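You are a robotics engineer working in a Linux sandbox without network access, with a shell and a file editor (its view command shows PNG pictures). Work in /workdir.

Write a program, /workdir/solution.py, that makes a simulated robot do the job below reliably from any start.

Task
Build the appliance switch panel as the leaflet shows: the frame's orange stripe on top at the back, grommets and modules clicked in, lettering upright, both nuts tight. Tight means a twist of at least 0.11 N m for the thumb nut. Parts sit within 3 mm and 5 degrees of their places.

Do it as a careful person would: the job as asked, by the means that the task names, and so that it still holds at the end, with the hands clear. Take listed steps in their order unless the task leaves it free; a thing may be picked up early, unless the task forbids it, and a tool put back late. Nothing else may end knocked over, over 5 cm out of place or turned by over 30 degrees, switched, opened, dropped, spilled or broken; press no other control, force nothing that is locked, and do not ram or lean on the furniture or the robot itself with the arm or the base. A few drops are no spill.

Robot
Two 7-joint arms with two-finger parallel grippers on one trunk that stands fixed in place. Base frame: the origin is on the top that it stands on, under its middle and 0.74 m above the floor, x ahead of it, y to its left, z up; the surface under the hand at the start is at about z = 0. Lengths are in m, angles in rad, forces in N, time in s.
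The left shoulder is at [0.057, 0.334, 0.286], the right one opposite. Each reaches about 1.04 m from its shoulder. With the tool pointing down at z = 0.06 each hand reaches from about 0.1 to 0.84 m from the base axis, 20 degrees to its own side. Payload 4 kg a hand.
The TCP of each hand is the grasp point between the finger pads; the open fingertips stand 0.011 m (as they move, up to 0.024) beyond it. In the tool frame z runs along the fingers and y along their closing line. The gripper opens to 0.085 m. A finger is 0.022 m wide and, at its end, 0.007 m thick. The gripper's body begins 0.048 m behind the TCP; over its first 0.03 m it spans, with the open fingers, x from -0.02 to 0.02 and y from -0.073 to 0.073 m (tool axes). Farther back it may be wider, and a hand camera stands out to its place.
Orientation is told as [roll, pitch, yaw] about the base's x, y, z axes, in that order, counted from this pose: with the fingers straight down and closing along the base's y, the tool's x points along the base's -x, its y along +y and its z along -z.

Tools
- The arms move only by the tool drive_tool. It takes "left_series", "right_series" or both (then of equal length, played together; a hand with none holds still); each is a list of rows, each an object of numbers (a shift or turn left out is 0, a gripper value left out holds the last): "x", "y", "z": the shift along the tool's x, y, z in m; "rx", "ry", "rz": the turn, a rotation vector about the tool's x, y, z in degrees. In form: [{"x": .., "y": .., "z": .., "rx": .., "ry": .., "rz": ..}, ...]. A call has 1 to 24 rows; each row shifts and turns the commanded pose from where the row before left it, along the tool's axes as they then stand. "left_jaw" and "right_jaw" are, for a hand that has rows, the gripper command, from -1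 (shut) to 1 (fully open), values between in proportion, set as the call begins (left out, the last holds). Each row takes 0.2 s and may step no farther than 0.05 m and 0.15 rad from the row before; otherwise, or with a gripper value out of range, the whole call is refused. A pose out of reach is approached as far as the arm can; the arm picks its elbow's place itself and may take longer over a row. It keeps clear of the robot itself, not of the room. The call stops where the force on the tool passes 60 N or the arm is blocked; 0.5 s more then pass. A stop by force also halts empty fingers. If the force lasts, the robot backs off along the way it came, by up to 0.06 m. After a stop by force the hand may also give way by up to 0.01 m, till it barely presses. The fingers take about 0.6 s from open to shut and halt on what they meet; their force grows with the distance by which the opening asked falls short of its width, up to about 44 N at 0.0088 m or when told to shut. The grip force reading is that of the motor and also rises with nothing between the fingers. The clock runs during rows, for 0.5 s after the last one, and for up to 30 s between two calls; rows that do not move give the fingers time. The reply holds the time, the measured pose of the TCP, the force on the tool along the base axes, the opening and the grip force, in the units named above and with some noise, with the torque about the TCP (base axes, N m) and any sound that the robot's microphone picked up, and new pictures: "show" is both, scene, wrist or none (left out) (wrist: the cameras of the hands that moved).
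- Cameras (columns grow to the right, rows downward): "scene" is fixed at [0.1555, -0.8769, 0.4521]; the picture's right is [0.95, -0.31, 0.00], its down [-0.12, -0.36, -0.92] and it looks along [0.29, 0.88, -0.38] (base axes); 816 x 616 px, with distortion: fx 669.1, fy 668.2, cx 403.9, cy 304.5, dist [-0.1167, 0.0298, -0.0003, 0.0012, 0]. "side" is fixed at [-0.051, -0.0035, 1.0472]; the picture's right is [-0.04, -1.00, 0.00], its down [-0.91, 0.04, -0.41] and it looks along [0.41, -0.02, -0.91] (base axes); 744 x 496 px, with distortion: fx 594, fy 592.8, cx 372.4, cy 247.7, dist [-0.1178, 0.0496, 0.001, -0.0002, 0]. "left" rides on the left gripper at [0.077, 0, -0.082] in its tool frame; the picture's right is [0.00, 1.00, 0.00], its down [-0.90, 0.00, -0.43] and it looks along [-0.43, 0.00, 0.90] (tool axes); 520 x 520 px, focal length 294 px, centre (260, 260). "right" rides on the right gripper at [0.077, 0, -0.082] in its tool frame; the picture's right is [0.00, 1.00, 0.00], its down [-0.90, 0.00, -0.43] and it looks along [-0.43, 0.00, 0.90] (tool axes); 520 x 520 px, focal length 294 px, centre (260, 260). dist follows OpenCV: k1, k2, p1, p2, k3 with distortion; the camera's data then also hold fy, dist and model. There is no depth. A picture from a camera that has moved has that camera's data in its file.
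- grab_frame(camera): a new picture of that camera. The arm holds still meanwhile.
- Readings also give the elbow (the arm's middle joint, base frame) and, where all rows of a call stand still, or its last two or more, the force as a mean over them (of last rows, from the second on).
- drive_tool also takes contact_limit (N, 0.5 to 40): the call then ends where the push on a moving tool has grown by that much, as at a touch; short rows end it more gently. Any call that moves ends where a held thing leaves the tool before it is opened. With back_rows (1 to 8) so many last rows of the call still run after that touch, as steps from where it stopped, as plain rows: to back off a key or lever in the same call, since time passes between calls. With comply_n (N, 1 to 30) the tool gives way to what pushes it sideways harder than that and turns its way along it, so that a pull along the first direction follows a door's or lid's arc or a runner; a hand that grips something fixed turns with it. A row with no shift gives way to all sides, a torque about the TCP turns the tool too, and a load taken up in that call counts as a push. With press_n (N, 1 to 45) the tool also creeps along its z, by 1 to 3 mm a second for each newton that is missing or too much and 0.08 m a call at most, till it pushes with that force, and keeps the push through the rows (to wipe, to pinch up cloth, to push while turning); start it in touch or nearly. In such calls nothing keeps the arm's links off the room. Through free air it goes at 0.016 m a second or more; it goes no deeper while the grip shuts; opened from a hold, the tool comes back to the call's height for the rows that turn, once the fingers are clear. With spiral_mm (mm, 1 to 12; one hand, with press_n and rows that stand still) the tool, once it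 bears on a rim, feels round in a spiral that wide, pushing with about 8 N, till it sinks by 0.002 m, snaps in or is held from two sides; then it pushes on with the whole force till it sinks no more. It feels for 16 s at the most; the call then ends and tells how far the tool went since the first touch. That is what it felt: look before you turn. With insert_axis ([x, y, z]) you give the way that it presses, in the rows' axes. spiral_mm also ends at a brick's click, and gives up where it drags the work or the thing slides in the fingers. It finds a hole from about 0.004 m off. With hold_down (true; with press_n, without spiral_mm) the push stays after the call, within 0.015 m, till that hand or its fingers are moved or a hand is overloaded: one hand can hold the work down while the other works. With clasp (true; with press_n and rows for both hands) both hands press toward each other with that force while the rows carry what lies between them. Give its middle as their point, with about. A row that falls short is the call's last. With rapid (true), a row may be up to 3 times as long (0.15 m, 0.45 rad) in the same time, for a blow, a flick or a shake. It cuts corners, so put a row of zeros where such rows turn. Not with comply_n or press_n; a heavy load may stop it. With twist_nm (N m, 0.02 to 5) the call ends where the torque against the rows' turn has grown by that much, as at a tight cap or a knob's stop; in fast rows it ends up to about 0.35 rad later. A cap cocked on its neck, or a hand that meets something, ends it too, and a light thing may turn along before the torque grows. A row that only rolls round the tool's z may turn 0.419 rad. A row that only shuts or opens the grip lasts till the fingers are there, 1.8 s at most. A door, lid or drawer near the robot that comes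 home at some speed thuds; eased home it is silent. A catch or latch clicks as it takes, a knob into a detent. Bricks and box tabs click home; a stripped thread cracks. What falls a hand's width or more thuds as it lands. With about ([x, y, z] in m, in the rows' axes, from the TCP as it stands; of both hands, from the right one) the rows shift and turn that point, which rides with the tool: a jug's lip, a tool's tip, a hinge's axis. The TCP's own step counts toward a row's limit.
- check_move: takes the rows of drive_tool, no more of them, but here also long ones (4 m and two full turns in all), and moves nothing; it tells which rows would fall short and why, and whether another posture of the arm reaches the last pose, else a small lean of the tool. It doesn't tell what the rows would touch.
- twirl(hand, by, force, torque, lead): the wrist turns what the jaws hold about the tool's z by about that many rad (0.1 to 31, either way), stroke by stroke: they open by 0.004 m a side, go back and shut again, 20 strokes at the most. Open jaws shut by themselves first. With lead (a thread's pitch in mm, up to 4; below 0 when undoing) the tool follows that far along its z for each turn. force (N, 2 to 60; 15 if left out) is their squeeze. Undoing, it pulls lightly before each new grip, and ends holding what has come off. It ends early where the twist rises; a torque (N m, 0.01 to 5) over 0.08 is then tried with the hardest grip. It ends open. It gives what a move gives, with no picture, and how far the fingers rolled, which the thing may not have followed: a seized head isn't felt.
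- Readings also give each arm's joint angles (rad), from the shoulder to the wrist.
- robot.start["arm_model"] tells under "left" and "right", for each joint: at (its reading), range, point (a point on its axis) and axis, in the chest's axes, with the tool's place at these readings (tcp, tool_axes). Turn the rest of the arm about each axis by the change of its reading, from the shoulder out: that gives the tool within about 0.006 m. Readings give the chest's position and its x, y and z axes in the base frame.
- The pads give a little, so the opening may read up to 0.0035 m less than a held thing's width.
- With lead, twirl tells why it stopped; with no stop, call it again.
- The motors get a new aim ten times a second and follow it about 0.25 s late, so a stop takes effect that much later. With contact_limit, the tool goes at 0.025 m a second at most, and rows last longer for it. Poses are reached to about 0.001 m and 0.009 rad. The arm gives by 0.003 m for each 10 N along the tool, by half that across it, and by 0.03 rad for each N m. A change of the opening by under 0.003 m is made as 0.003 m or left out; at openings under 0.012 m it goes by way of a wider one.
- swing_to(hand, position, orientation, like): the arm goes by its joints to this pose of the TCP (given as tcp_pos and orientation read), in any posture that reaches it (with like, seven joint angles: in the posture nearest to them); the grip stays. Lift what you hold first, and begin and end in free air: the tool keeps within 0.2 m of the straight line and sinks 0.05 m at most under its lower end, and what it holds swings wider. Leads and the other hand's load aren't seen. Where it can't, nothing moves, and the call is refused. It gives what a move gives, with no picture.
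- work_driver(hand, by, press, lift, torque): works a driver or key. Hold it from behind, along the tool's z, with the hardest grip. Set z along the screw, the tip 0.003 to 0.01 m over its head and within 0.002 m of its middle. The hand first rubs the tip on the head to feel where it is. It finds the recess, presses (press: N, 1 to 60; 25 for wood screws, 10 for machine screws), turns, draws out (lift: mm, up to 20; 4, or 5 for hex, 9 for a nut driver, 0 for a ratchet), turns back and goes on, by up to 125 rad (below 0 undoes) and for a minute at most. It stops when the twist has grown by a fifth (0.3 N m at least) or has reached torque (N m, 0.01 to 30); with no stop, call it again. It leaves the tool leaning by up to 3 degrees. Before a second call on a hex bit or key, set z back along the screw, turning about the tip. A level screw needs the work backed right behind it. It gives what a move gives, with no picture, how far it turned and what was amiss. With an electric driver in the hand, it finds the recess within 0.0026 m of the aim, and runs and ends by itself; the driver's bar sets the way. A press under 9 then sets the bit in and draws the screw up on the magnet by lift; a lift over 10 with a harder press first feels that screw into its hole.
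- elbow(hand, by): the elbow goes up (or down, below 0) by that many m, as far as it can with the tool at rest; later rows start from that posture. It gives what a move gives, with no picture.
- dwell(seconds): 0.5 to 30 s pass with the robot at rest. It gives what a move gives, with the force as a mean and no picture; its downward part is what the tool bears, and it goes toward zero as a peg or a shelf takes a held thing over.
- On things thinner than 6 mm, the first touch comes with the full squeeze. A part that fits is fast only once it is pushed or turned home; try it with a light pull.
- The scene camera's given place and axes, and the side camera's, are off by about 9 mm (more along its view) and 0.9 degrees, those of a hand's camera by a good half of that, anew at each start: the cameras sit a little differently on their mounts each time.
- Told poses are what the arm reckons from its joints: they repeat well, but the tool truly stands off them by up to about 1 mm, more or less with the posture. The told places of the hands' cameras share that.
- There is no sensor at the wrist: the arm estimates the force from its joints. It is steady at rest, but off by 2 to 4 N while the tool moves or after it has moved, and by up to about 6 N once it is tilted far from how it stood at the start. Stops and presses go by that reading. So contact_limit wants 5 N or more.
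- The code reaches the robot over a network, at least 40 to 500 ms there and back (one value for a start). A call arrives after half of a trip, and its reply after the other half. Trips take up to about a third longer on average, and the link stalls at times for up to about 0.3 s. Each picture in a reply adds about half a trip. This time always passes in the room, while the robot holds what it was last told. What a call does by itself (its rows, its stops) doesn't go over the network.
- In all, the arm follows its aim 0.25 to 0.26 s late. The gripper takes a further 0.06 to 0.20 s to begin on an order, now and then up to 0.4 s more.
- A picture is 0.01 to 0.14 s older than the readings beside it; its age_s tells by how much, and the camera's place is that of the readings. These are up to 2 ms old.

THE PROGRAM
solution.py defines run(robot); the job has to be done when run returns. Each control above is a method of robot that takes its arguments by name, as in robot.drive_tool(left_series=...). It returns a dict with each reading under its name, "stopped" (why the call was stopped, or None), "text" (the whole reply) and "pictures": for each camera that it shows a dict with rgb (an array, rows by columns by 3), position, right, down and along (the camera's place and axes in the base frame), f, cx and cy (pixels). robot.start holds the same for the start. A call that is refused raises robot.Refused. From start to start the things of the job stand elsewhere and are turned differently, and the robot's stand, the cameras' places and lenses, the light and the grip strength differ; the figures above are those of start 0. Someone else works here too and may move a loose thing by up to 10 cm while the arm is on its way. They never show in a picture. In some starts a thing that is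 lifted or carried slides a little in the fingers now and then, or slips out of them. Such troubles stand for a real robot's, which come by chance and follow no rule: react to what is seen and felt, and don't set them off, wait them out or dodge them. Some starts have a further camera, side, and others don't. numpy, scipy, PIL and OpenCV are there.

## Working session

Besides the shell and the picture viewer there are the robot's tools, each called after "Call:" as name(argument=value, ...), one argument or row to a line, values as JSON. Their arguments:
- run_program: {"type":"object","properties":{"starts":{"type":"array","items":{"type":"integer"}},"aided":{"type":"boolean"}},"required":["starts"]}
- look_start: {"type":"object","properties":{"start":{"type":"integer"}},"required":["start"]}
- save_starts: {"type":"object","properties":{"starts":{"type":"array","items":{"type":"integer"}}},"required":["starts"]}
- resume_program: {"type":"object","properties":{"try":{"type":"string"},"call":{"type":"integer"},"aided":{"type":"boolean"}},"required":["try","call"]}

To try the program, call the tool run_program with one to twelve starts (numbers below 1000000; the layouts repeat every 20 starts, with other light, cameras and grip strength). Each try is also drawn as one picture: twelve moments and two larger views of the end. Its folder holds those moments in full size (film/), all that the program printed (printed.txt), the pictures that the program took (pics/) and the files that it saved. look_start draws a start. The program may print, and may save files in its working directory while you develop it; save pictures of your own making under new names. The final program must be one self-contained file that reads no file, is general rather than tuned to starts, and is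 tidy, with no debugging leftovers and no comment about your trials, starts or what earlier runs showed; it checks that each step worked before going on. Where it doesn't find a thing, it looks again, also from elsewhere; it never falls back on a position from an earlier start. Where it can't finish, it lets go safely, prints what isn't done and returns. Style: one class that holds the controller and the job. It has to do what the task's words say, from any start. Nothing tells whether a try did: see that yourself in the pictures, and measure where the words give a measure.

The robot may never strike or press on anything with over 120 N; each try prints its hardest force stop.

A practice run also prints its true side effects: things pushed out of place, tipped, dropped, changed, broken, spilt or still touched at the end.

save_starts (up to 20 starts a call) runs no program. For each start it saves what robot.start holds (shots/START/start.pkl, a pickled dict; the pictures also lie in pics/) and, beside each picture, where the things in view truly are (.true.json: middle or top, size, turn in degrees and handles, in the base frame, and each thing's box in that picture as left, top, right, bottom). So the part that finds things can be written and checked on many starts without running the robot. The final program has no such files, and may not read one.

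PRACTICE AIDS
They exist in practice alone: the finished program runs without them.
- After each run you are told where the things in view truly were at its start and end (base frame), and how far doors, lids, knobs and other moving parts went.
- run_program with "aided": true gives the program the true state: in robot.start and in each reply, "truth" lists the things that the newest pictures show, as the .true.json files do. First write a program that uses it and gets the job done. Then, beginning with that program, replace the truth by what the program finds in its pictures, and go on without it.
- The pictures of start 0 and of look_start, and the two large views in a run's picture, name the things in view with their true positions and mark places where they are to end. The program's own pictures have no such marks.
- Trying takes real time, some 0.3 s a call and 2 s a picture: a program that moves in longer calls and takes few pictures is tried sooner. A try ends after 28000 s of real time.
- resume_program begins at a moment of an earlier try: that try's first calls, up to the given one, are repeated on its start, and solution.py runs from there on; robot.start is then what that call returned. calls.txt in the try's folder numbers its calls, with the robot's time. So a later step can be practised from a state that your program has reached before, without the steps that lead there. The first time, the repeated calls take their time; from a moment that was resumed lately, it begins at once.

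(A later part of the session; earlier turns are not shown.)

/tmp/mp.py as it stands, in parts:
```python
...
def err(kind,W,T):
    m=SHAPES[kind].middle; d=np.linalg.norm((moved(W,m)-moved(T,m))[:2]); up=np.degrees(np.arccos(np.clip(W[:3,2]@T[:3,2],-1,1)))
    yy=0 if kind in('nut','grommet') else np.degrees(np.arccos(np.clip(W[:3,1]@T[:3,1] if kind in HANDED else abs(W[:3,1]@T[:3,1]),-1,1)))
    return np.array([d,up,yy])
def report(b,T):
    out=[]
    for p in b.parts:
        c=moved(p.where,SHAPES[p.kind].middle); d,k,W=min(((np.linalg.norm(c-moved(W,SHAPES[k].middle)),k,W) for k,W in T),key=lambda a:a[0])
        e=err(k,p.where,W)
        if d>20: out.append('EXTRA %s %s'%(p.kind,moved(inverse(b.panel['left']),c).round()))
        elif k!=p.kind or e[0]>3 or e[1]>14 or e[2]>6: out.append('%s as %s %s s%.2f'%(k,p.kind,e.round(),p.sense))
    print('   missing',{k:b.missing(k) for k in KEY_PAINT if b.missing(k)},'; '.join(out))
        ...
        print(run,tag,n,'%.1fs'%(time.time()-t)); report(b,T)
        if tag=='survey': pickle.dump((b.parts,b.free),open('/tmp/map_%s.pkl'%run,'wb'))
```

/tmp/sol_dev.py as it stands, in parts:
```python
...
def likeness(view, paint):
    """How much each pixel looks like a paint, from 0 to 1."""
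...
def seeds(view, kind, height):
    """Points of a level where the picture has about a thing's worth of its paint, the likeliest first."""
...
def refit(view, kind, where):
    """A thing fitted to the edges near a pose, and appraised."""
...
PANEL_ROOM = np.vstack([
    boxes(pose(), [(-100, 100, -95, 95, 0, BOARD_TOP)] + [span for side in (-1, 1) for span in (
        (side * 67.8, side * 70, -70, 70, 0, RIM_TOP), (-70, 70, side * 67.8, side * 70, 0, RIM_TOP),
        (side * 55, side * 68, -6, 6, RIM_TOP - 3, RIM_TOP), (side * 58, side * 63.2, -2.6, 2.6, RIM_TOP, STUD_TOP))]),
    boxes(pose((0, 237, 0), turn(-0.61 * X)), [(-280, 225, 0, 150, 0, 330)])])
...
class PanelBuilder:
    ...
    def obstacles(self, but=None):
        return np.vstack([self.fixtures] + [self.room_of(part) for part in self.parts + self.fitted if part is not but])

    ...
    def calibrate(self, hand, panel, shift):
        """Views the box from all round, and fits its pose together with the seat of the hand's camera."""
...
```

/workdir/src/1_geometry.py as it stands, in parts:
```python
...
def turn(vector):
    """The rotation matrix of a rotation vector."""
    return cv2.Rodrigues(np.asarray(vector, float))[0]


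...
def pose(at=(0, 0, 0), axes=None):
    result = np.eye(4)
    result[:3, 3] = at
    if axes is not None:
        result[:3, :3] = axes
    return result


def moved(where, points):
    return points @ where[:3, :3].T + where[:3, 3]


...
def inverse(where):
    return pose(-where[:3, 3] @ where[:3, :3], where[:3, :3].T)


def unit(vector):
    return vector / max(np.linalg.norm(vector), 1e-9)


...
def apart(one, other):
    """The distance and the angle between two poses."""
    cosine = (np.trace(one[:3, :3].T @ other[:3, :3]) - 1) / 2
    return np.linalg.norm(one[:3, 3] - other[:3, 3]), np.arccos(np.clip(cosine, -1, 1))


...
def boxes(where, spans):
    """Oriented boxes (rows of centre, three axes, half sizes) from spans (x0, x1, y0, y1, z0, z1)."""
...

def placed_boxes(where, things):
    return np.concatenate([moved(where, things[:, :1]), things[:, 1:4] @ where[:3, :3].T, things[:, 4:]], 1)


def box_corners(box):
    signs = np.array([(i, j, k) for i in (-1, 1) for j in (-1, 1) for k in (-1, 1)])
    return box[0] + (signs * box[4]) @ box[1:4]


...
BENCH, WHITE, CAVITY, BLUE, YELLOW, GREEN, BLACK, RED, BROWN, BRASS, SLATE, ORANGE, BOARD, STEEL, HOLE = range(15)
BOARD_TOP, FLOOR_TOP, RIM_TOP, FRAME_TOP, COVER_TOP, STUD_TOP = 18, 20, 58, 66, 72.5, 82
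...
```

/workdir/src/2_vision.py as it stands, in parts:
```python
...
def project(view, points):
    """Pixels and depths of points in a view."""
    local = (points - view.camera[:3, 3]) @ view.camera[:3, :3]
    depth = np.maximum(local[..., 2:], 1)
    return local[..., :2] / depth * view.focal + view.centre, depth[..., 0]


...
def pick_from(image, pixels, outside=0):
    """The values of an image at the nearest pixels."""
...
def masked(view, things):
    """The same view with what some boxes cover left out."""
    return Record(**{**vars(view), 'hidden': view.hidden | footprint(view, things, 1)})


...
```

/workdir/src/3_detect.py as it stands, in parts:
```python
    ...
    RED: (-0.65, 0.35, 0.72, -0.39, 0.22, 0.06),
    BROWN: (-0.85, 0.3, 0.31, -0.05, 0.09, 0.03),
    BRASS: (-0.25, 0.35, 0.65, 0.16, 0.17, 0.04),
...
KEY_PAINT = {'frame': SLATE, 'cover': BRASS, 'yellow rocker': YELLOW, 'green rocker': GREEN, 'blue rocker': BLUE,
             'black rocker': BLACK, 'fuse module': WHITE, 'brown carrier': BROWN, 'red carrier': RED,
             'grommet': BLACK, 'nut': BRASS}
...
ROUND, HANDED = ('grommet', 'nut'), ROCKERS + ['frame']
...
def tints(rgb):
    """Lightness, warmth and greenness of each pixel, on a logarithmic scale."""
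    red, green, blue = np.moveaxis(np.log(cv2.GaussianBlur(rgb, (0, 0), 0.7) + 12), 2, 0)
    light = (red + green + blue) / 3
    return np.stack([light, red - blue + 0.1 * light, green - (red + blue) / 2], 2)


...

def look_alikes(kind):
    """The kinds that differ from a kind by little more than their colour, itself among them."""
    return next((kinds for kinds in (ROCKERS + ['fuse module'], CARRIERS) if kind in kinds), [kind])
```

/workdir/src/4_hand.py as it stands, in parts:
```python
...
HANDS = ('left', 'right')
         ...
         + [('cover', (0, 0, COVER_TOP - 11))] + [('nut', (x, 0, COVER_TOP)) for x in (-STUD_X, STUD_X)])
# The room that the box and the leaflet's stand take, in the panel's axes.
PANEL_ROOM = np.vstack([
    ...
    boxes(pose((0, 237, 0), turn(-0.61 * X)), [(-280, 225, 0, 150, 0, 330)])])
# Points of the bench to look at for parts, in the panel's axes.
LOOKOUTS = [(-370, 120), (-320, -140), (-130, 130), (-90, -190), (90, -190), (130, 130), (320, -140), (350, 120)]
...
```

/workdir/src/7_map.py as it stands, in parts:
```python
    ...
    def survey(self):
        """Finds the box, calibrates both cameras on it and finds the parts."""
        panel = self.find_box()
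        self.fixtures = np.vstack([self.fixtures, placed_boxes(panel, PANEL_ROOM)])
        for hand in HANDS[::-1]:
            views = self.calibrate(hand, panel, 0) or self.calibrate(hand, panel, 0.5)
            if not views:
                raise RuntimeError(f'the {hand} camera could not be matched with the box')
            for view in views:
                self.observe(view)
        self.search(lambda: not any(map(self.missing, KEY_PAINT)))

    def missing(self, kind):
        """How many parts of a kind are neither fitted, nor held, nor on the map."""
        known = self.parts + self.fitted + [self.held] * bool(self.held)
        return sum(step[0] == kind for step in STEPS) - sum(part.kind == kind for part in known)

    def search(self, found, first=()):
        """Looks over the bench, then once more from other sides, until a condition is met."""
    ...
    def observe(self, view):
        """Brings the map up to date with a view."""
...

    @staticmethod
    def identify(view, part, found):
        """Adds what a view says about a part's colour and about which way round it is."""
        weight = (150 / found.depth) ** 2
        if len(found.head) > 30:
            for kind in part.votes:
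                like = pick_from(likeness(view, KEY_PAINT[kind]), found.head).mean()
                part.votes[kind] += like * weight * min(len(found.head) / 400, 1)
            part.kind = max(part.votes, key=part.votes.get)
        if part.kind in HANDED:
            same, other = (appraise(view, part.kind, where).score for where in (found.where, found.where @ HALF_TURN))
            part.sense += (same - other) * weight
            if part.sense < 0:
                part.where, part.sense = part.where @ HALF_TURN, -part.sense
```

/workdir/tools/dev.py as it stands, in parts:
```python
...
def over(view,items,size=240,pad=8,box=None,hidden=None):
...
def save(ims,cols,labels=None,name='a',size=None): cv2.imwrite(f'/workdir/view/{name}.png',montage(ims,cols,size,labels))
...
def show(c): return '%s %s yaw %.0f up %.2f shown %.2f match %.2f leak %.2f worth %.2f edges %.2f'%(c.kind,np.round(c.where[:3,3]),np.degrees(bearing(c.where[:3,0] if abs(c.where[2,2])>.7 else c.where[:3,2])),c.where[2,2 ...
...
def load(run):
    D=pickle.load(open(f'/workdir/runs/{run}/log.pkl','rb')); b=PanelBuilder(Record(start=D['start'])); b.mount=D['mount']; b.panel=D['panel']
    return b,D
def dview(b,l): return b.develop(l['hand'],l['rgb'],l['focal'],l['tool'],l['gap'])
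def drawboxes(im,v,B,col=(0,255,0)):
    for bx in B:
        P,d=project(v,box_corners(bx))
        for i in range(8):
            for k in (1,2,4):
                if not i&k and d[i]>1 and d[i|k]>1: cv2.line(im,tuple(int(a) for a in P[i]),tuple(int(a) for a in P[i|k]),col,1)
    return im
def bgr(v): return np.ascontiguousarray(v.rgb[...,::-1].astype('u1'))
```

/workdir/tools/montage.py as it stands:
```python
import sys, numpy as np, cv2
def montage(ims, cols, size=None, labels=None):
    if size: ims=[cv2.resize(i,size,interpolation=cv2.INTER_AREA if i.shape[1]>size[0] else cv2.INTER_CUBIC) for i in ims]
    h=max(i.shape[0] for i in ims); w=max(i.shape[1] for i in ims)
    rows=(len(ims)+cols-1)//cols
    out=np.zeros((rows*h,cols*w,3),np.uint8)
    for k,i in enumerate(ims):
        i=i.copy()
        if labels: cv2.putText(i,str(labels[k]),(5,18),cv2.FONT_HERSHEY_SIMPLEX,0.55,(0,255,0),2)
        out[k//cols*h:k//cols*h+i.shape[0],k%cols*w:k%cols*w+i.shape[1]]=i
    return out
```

```bash
cd /workdir; export OMP_NUM_THREADS=1; cat > /tmp/a.py <<'E'
exec(open('/workdir/tools/dev.py').read())
ims=[];lab=[]
for run,kind in (('010_start11','black rocker'),('010_start9','brown carrier'),('010_start14','brown carrier')):
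    b,D=load(run); b.fixtures=np.vstack([b.fixtures,placed_boxes(b.panel['right'],PANEL_ROOM)]); parts=pickle.load(open('/tmp/map_%s.pkl'%run,'rb'))[0]
    for k,W in map(truthpose,D['truth']):
        if k!=kind or any(p.kind==k and apart(p.where,W)[0]<10 for p in parts): continue
        n=0
        for l in D['log'][1:]:
            v=dview(b,l); px,d=project(v,W[:3,3])
            if d<430 and d>5 and not pick_from(v.hidden,px[None],True)[0] and n<8:
                c=refit(v,k,W); n+=1; sd=seeds(masked(v,b.obstacles()[1:]),k,0); rank=[i for i,a in enumerate(sd) if np.linalg.norm((a-W[:3,3])[:2])<25]
                print(run,l['tag'],show(c),rank,[round(float(pick_from(likeness(v,p),c.head).mean()),2) for p in (BLACK,WHITE)] if len(c.head) else '',np.median(pick_from(v.tints,c.head)-v.bench,0) if len(c.head) else '')
                ims.append(over(v,[],size=200,box=(px[0],px[1],90*294/d))); lab.append(run[9:]+l['tag'][:8])
save(ims,8,lab)
E
python3 /tmp/a.py
```

```text
010_start11 cal black rocker [394. 408.  11.] yaw 8 up 0.07 shown 0.64 match 0.86 leak 0.01 worth 0.69 edges 0.70 [] [0.61, 0.32] [-0.73 -0.15 -0.02]
010_start11 cal black rocker [395. 410.  11.] yaw 7 up 0.07 shown 0.98 match 0.71 leak 0.01 worth 0.51 edges 0.71 [] [0.56, 0.26] [-0.85 -0.13 -0.02]
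010_start11 cal black rocker [395. 407.  11.] yaw 7 up 0.07 shown 1.00 match 0.87 leak 0.01 worth 0.99 edges 0.74 [] [0.64, 0.36] [-0.71 -0.21 -0.03]
010_start11 survey black rocker [394. 406.  11.] yaw 8 up 0.07 shown 0.63 match 0.81 leak 0.03 worth 0.58 edges 0.73 [] [0.51, 0.65] [-0.53 -0.17 -0.02]
010_start11 survey black rocker [393. 406.  11.] yaw 6 up 0.07 shown 1.00 match 0.72 leak 0.05 worth 0.51 edges 0.81 [] [0.28, 0.87] [-0.21 -0.19 -0.03]
010_start11 red fuse carrier black rocker [393. 407.  11.] yaw 7 up 0.07 shown 1.00 match 0.77 leak 0.06 worth 0.91 edges 0.65 [] [0.35, 0.68] [-0.17 -0.22 -0.03]
010_start11 yellow rocker module black rocker [393. 406.  11.] yaw 7 up 0.07 shown 0.64 match 0.64 leak 0.15 worth 0.37 edges 0.75 [] [0.19, 0.77] [-0.02 -0.22 -0.04]
010_start11 fuse module black rocker [394. 406.  11.] yaw 7 up 0.07 shown 1.00 match 0.85 leak 0.17 worth 0.94 edges 0.62 [] [0.85, 0.11] [-1.06 -0.29 -0.03]
010_start9 cal brown carrier [214.  34.   0.] yaw 4 up 1.00 shown 1.00 match 0.67 leak 0.02 worth 0.31 edges 0.53 [1] [0.01, 0.02] [-0.22  0.2  -0.05]
010_start9 cal brown carrier [214.  33.   0.] yaw 3 up 1.00 shown 1.00 match 0.58 leak 0.12 worth 0.18 edges 0.80 [1] [0.01, 0.01] [-0.23  0.16 -0.07]
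010_start9 cal brown carrier [214.  34.   0.] yaw 5 up 1.00 shown 1.00 match 0.66 leak 0.03 worth 0.35 edges 0.48 [0] [0.02, 0.03] [-0.3   0.19 -0.04]
010_start9 cal brown carrier [214.  34.   0.] yaw 4 up 1.00 shown 1.00 match 0.56 leak 0.08 worth 0.18 edges 0.52 [1] [0.02, 0.04] [-0.53  0.15 -0.02]
010_start9 cal brown carrier [214.  35.   0.] yaw -2 up 1.00 shown 1.00 match 0.38 leak 0.17 worth -0.14 edges 0.43 [1] [0.04, 0.22] [-0.32  0.2  -0.01]
010_start9 survey brown carrier [214.  32.   0.] yaw 1 up 1.00 shown 0.98 match 0.54 leak 0.31 worth 0.24 edges 0.39 [1] [0.04, 0.22] [-0.43  0.19 -0.02]
010_start9 cal brown carrier [213.  35.   0.] yaw 2 up 1.00 shown 1.00 match 0.70 leak 0.01 worth 0.36 edges 0.50 [1] [0.01, 0.02] [-0.25  0.21 -0.04]
010_start9 cal brown carrier [213.  35.   0.] yaw 3 up 1.00 shown 1.00 match 0.77 leak 0.03 worth 0.46 edges 0.71 [0] [0.02, 0.03] [-0.69  0.2  -0.04]
010_start14 survey brown carrier [655. 237.   0.] yaw -168 up 1.00 shown 1.00 match 0.87 leak 0.02 worth 1.17 edges 0.77 [] [0.01, 0.01] [-0.84  0.4  -0.05]
010_start14 survey brown carrier [656. 237.   0.] yaw -168 up 1.00 shown 1.00 match 0.79 leak 0.00 worth 0.72 edges 0.75 [] [0.01, 0.01] [-0.78  0.36 -0.04]
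010_start14 brown fuse carrier brown carrier [656. 237.   1.] yaw -168 up 1.00 shown 1.00 match 0.93 leak 0.01 worth 0.48 edges 0.85 [2] [0.0, 0.0] [-0.67  0.39 -0.07]
010_start14 red fuse carrier brown carrier [656. 237.   0.] yaw -168 up 1.00 shown 1.00 match 0.92 leak 0.02 worth 0.70 edges 0.85 [] [0.0, 0.0] [-0.65  0.37 -0.05]
010_start14 blue rocker module brown carrier [655. 236.   0.] yaw -173 up 1.00 shown 1.00 match 0.16 leak 0.11 worth -1.08 edges 0.29 [] [0.01, 0.76] [ 0.24 -0.06 -0.02]
010_start14 green rocker module brown carrier [654. 238.   0.] yaw -169 up 1.00 shown 1.00 match 0.81 leak 0.02 worth 1.02 edges 0.89 [] [0.01, 0.02] [-0.78  0.39 -0.05]
010_start14 black rocker module brown carrier [656. 238.   1.] yaw -167 up 1.00 shown 0.29 match 0.86 leak 0.01 worth 0.31 edges 0.79 [] [0.01, 0.02] [-1.07  0.34 -0.04]
```

View /workdir/view/a.png

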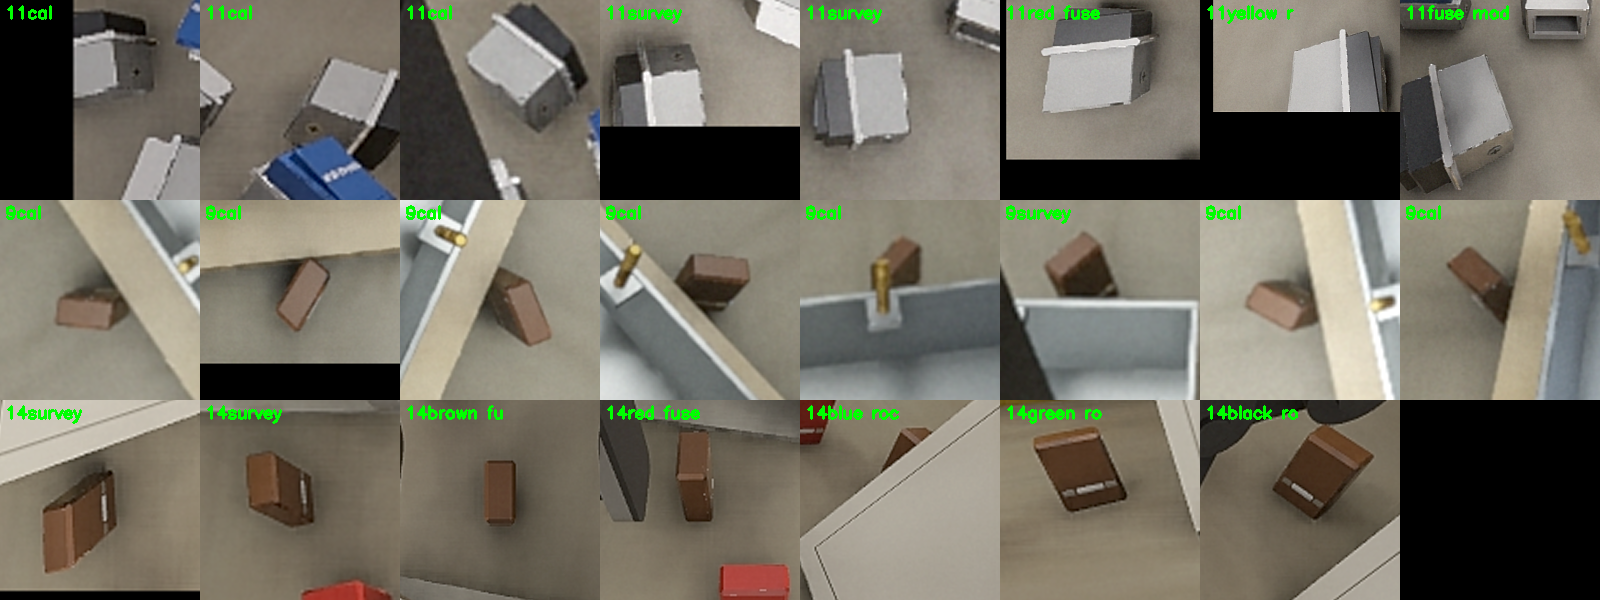

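```bash
cd /workdir; export OMP_NUM_THREADS=1; cat > /tmp/a.py <<'E'
exec(open('/workdir/tools/dev.py').read())
ims=[];lab=[]
b,D=load('010_start14'); P=b.panel['right']
B=boxes(P@pose((-43,240,0),turn(-0.61*X)),[(-213,213,0,3,0,320)])
for i,l in enumerate(D['log']):
    if i in (0,22,21) or l['tag'] in('red fuse carrier','green rocker module') and l['hand']=='left':
        v=dview(b,l); ims.append(drawboxes(bgr(v),v,B)[::-1,::-1].copy()); lab.append('%d %s'%(i,l['tag']))
im=cv2.imread('/workdir/shots/14/pics/000_scene.png') if os.path.exists('/workdir/shots/14/pics/000_scene.png') else None
print(os.listdir('/workdir/shots/14/pics'))
ims=ims[:5]+[cv2.resize(im[60:460,380:800],(520,520))]; save(ims,3,lab[:5]+['scene'])
E
python3 /tmp/a.py
```

```text
['000_scene.png', '000_left.json', '000_left.png', '000_side.true.json', '000_scene.json', '000_scene.true.json', '000_right.true.json', '000_right.png', '000_left.true.json', '000_side.json', '000_right.json', '000_side.png']
```

View /workdir/view/a.png

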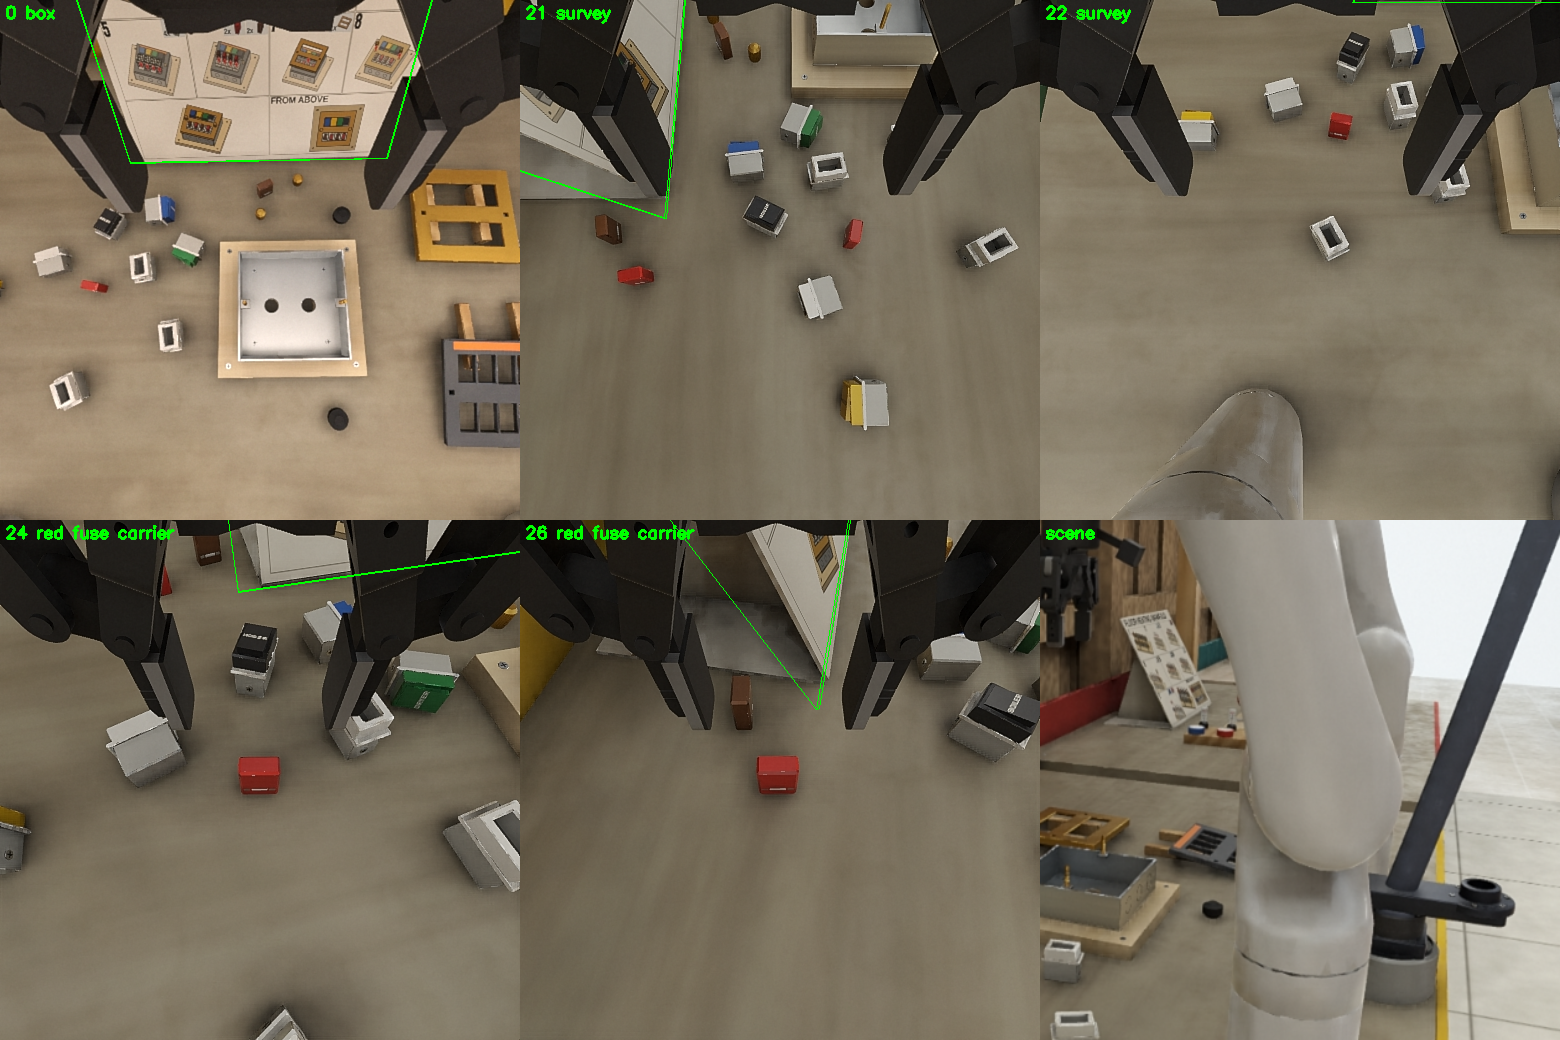

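```bash
cd /workdir; export OMP_NUM_THREADS=1; cat > /tmp/a.py <<'E'
exec(open('/workdir/tools/dev.py').read())
ims=[];lab=[]
for run in ('010_start14','009_start1','010_start9','010_start7','010_start11'):
    b,D=load(run); P=b.panel['right']@pose((0,240,0),turn(-0.61*X))
    xx,zz=np.meshgrid(np.arange(-300,260,1.),np.arange(340,-20,-1.)); G=moved(P,np.stack([xx,0*xx,zz],2)); acc=[]
    for l in D['log']:
        v=dview(b,l); px,d=project(v,G); im=cv2.remap(v.rgb,px.astype('f4'),None,cv2.INTER_LINEAR)
        im/=np.exp(v.bench[0])/110
        im[pick_from(v.hidden,px,True)|(d<30)]=np.nan
        if (v.camera[:3,3]-P[:3,3])@P[:3,1]<-60: acc.append(im)
    im=np.nan_to_num(np.nanmedian(acc,0))[...,::-1].clip(0,255).astype('u1').copy()
    for x in range(-300,260,50): cv2.line(im,(x+300,345),(x+300,360),(0,255,0) if x else (0,0,255))
    for z in range(0,340,50): cv2.line(im,(0,340-z),(15,340-z),(0,255,0))
    ims.append(im); lab.append(run)
save(ims,3,lab)
E
python3 /tmp/a.py 2>&1 | grep -v -i warn | head
```

```text
  im=np.nan_to_num(np.nanmedian(acc,0))[...,::-1].clip(0,255).astype('u1').copy()
```

View /workdir/view/a.png

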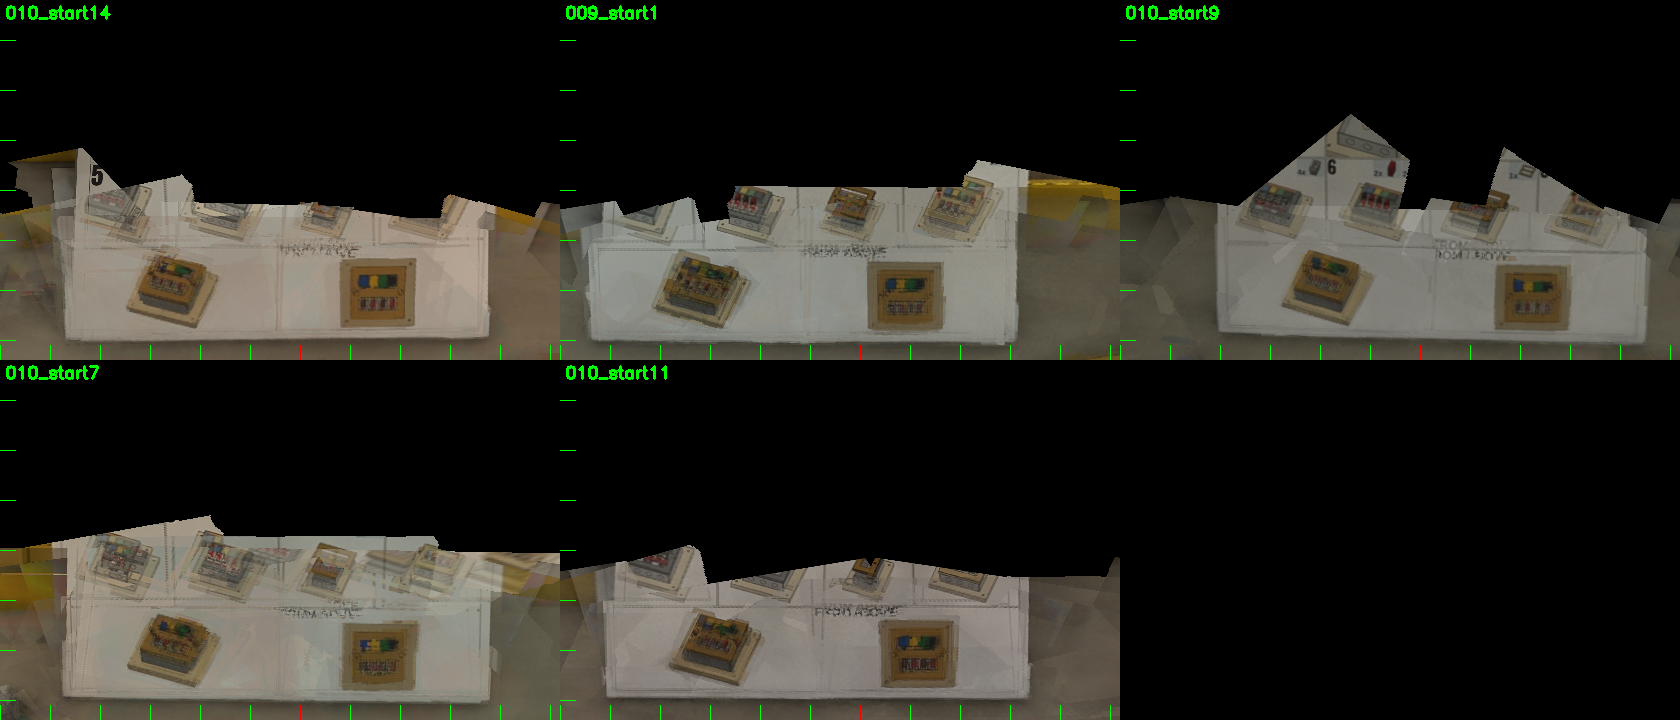

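```bash
cd /workdir; export OMP_NUM_THREADS=1; python3 - <<'E'
s=open('src/4_hand.py').read()
a=s.index("# The room that the box and"); b=s.index("# Points of the bench")
s=s[:a]+'''# The room that the box takes, and the slope of the leaflet behind it, in the panel's axes.
BOX_ROOM = [(-100, 100, -95, 95, 0, BOARD_TOP)] + [span for side in (-1, 1) for span in (
    (side * 67.8, side * 70, -70, 70, 0, RIM_TOP), (-70, 70, side * 67.8, side * 70, 0, RIM_TOP),
    (side * 55, side * 68, -6, 6, RIM_TOP - 3, RIM_TOP), (side * 58, side * 63.2, -2.6, 2.6, RIM_TOP, STUD_TOP))]
SLOPE, LEAFLET_WIDTH = pose((0, 235, 0), turn(-0.61 * X)), 424
'''+s[b:]
open('src/4_hand.py','w').write(s)
s=open('src/1_geometry.py').read()
a=s.index("def placed_boxes"); b=s.index("def box_corners(")
s=s[:a]+s[b:]
open('src/1_geometry.py','w').write(s)
s=open('src/3_detect.py').read()
s=s.replace("BROWN: (-0.85, 0.3, 0.31, -0.05, 0.09, 0.03)","BROWN: (-0.68, 0.34, 0.28, -0.05, 0.08, 0.028)")
s=s.replace("def look_alikes(",'''def dark_headed(view, where):
    """Whether a module's head is darker than its body on the side that faces the camera, however they shine."""
    eye = unit(moved(inverse(where), view.camera[:3, 3]) - 20 * Z)
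    axis = np.abs(eye[:2]).argmax()
    points = np.zeros((2, 5, 3))
    points[..., 1 - axis] = np.linspace(-7, 7, 5)
    points[..., axis] = np.sign(eye[axis]) * (11.3, 17.5)[axis]
    points[..., 2] = [[31], [11]]
    pixels = project(view, moved(where, points))[0]
    head, body = pick_from(view.tints[..., 0], pixels)
    return abs(eye[axis]) > 0.35 and not pick_from(view.hidden, pixels, True).any() and np.median(body - head) > 0.25


def look_alikes(''')
open('src/3_detect.py','w').write(s)
s=open('src/7_map.py').read()
a=s.index("        self.fixtures = np.vstack([self.fixtures, placed_boxes"); b=s.index("        self.search(lambda: not any")
s=s[:a]+'''        standing, views = self.fixtures, []
        self.fixtures = np.vstack([standing, self.panel_room(panel, 0, 80)])
        for hand in HANDS[::-1]:
            some = self.calibrate(hand, panel, 0) or self.calibrate(hand, panel, 0.5)
            if not some:
                raise RuntimeError(f'the {hand} camera could not be matched with the box')
            views += some
        self.fixtures = np.vstack([standing, self.panel_room(self.panel['left'], self.leaflet_middle(views), 6)])
        for view in views:
            self.observe(view)
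'''+s[b:]
s=s.replace('''    def missing(self''','''    @staticmethod
    def panel_room(panel, middle, margin):
        half = LEAFLET_WIDTH / 2 + margin
        return np.vstack([boxes(panel, BOX_ROOM), boxes(panel @ SLOPE, [(middle - half, middle + half, 0, 150, 0, 330)])])

    def leaflet_middle(self, views):
        """How far to the right of the box the leaflet stands."""
        xs = np.arange(-320, 321, 2.0)
        points = np.stack(np.meshgrid(xs, 0, np.arange(6, 90, 4.0), indexing='ij'), 3)[:, 0]
        paper = np.zeros(len(xs))
        for view in views:
            pixels, depth = project(view, moved(self.panel[view.hand] @ SLOPE, points))
            printed = np.maximum(likeness(view, WHITE), likeness(view, BRASS)) - likeness(view, BENCH)
            paper += (pick_from(printed * ~view.hidden, pixels) * (depth > 1)).sum(1)
        span = LEAFLET_WIDTH // 2 + 1
        return xs[np.convolve(paper, np.ones(span), 'valid').argmax() + span // 2]

    def missing(self''')
s=s.replace('''                like = pick_from(likeness(view, KEY_PAINT[kind]), found.head).mean()
                part.votes[kind] +=''','''                like = pick_from(likeness(view, KEY_PAINT[kind]), found.head).mean()
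                shiny = kind == 'fuse module' and dark_headed(view, found.where)
                part.votes['black rocker' if shiny else kind] +=''')
open('src/7_map.py','w').write(s)
s=open('/tmp/mp.py').read()
s=s.replace("b.fixtures=np.vstack([b.fixtures,placed_boxes(b.panel['right'],PANEL_ROOM)]);","m=b.leaflet_middle([dview(b,l) for l in D['log'] if l['tag']=='cal']); print('leaflet',m); b.fixtures=np.vstack([b.fixtures,b.panel_room(b.panel['left'],m,6)]);")
s=s.replace("if kind in HANDED else","if kind in HANDED and T[2,2]>.7 else").replace("if d>20: out","if p.kind=='nut': continue\n        if d>20: out").replace("e[0]>3","e[0]>4").replace("e[2]>6","e[2]>10").replace("(b.parts,b.free)","(b.parts,b.free,b.fixtures)")
open('/tmp/mp.py','w').write(s)
E
(python3 /tmp/mp.py 009_start1 010_start9 010_start7 > /tmp/e1.txt 2>&1 & sleep 2; python3 /tmp/mp.py 010_start14 010_start11 > /tmp/e2.txt 2>&1; wait); cat /tmp/e1.txt /tmp/e2.txt
```

```text
leaflet -56.0
009_start1 cal 10 65.4s
   missing {'frame': 1, 'cover': 1, 'yellow rocker': 1, 'fuse module': 2, 'brown carrier': 1} 
009_start1 survey 8 37.9s
   missing {} 
009_start1 hover 16 2.0s
   missing {} 
leaflet 10.0
010_start9 cal 10 69.2s
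   missing {'frame': 1, 'cover': 1, 'yellow rocker': 1, 'black rocker': 1, 'fuse module': 1, 'red carrier': 2} 
010_start9 survey 8 35.4s
   missing {'brown carrier': 1} black rocker as black rocker [  1.   0. 179.] s0.01
010_start9 hover 11 4.4s
   missing {} 
leaflet -22.0
010_start7 cal 10 55.3s
   missing {'frame': 1, 'cover': 1} 
010_start7 survey 8 2.0s
   missing {} 
010_start7 hover 15 2.3s
   missing {} 
leaflet -26.0
010_start14 cal 10 68.8s
   missing {'frame': 1, 'cover': 1, 'yellow rocker': 1, 'fuse module': 1, 'brown carrier': 1, 'red carrier': 1} red carrier as red carrier [ 8. 90. 90.] s0.00
010_start14 survey 8 36.9s
   missing {} 
010_start14 hover 16 2.3s
   missing {} 
leaflet -44.0
010_start11 cal 10 76.9s
   missing {'frame': 1, 'yellow rocker': 1, 'brown carrier': 1} black rocker as black rocker [ 7.  4. 90.] s0.00
010_start11 survey 8 34.4s
   missing {} 
010_start11 hover 16 3.3s
   missing {} 
```

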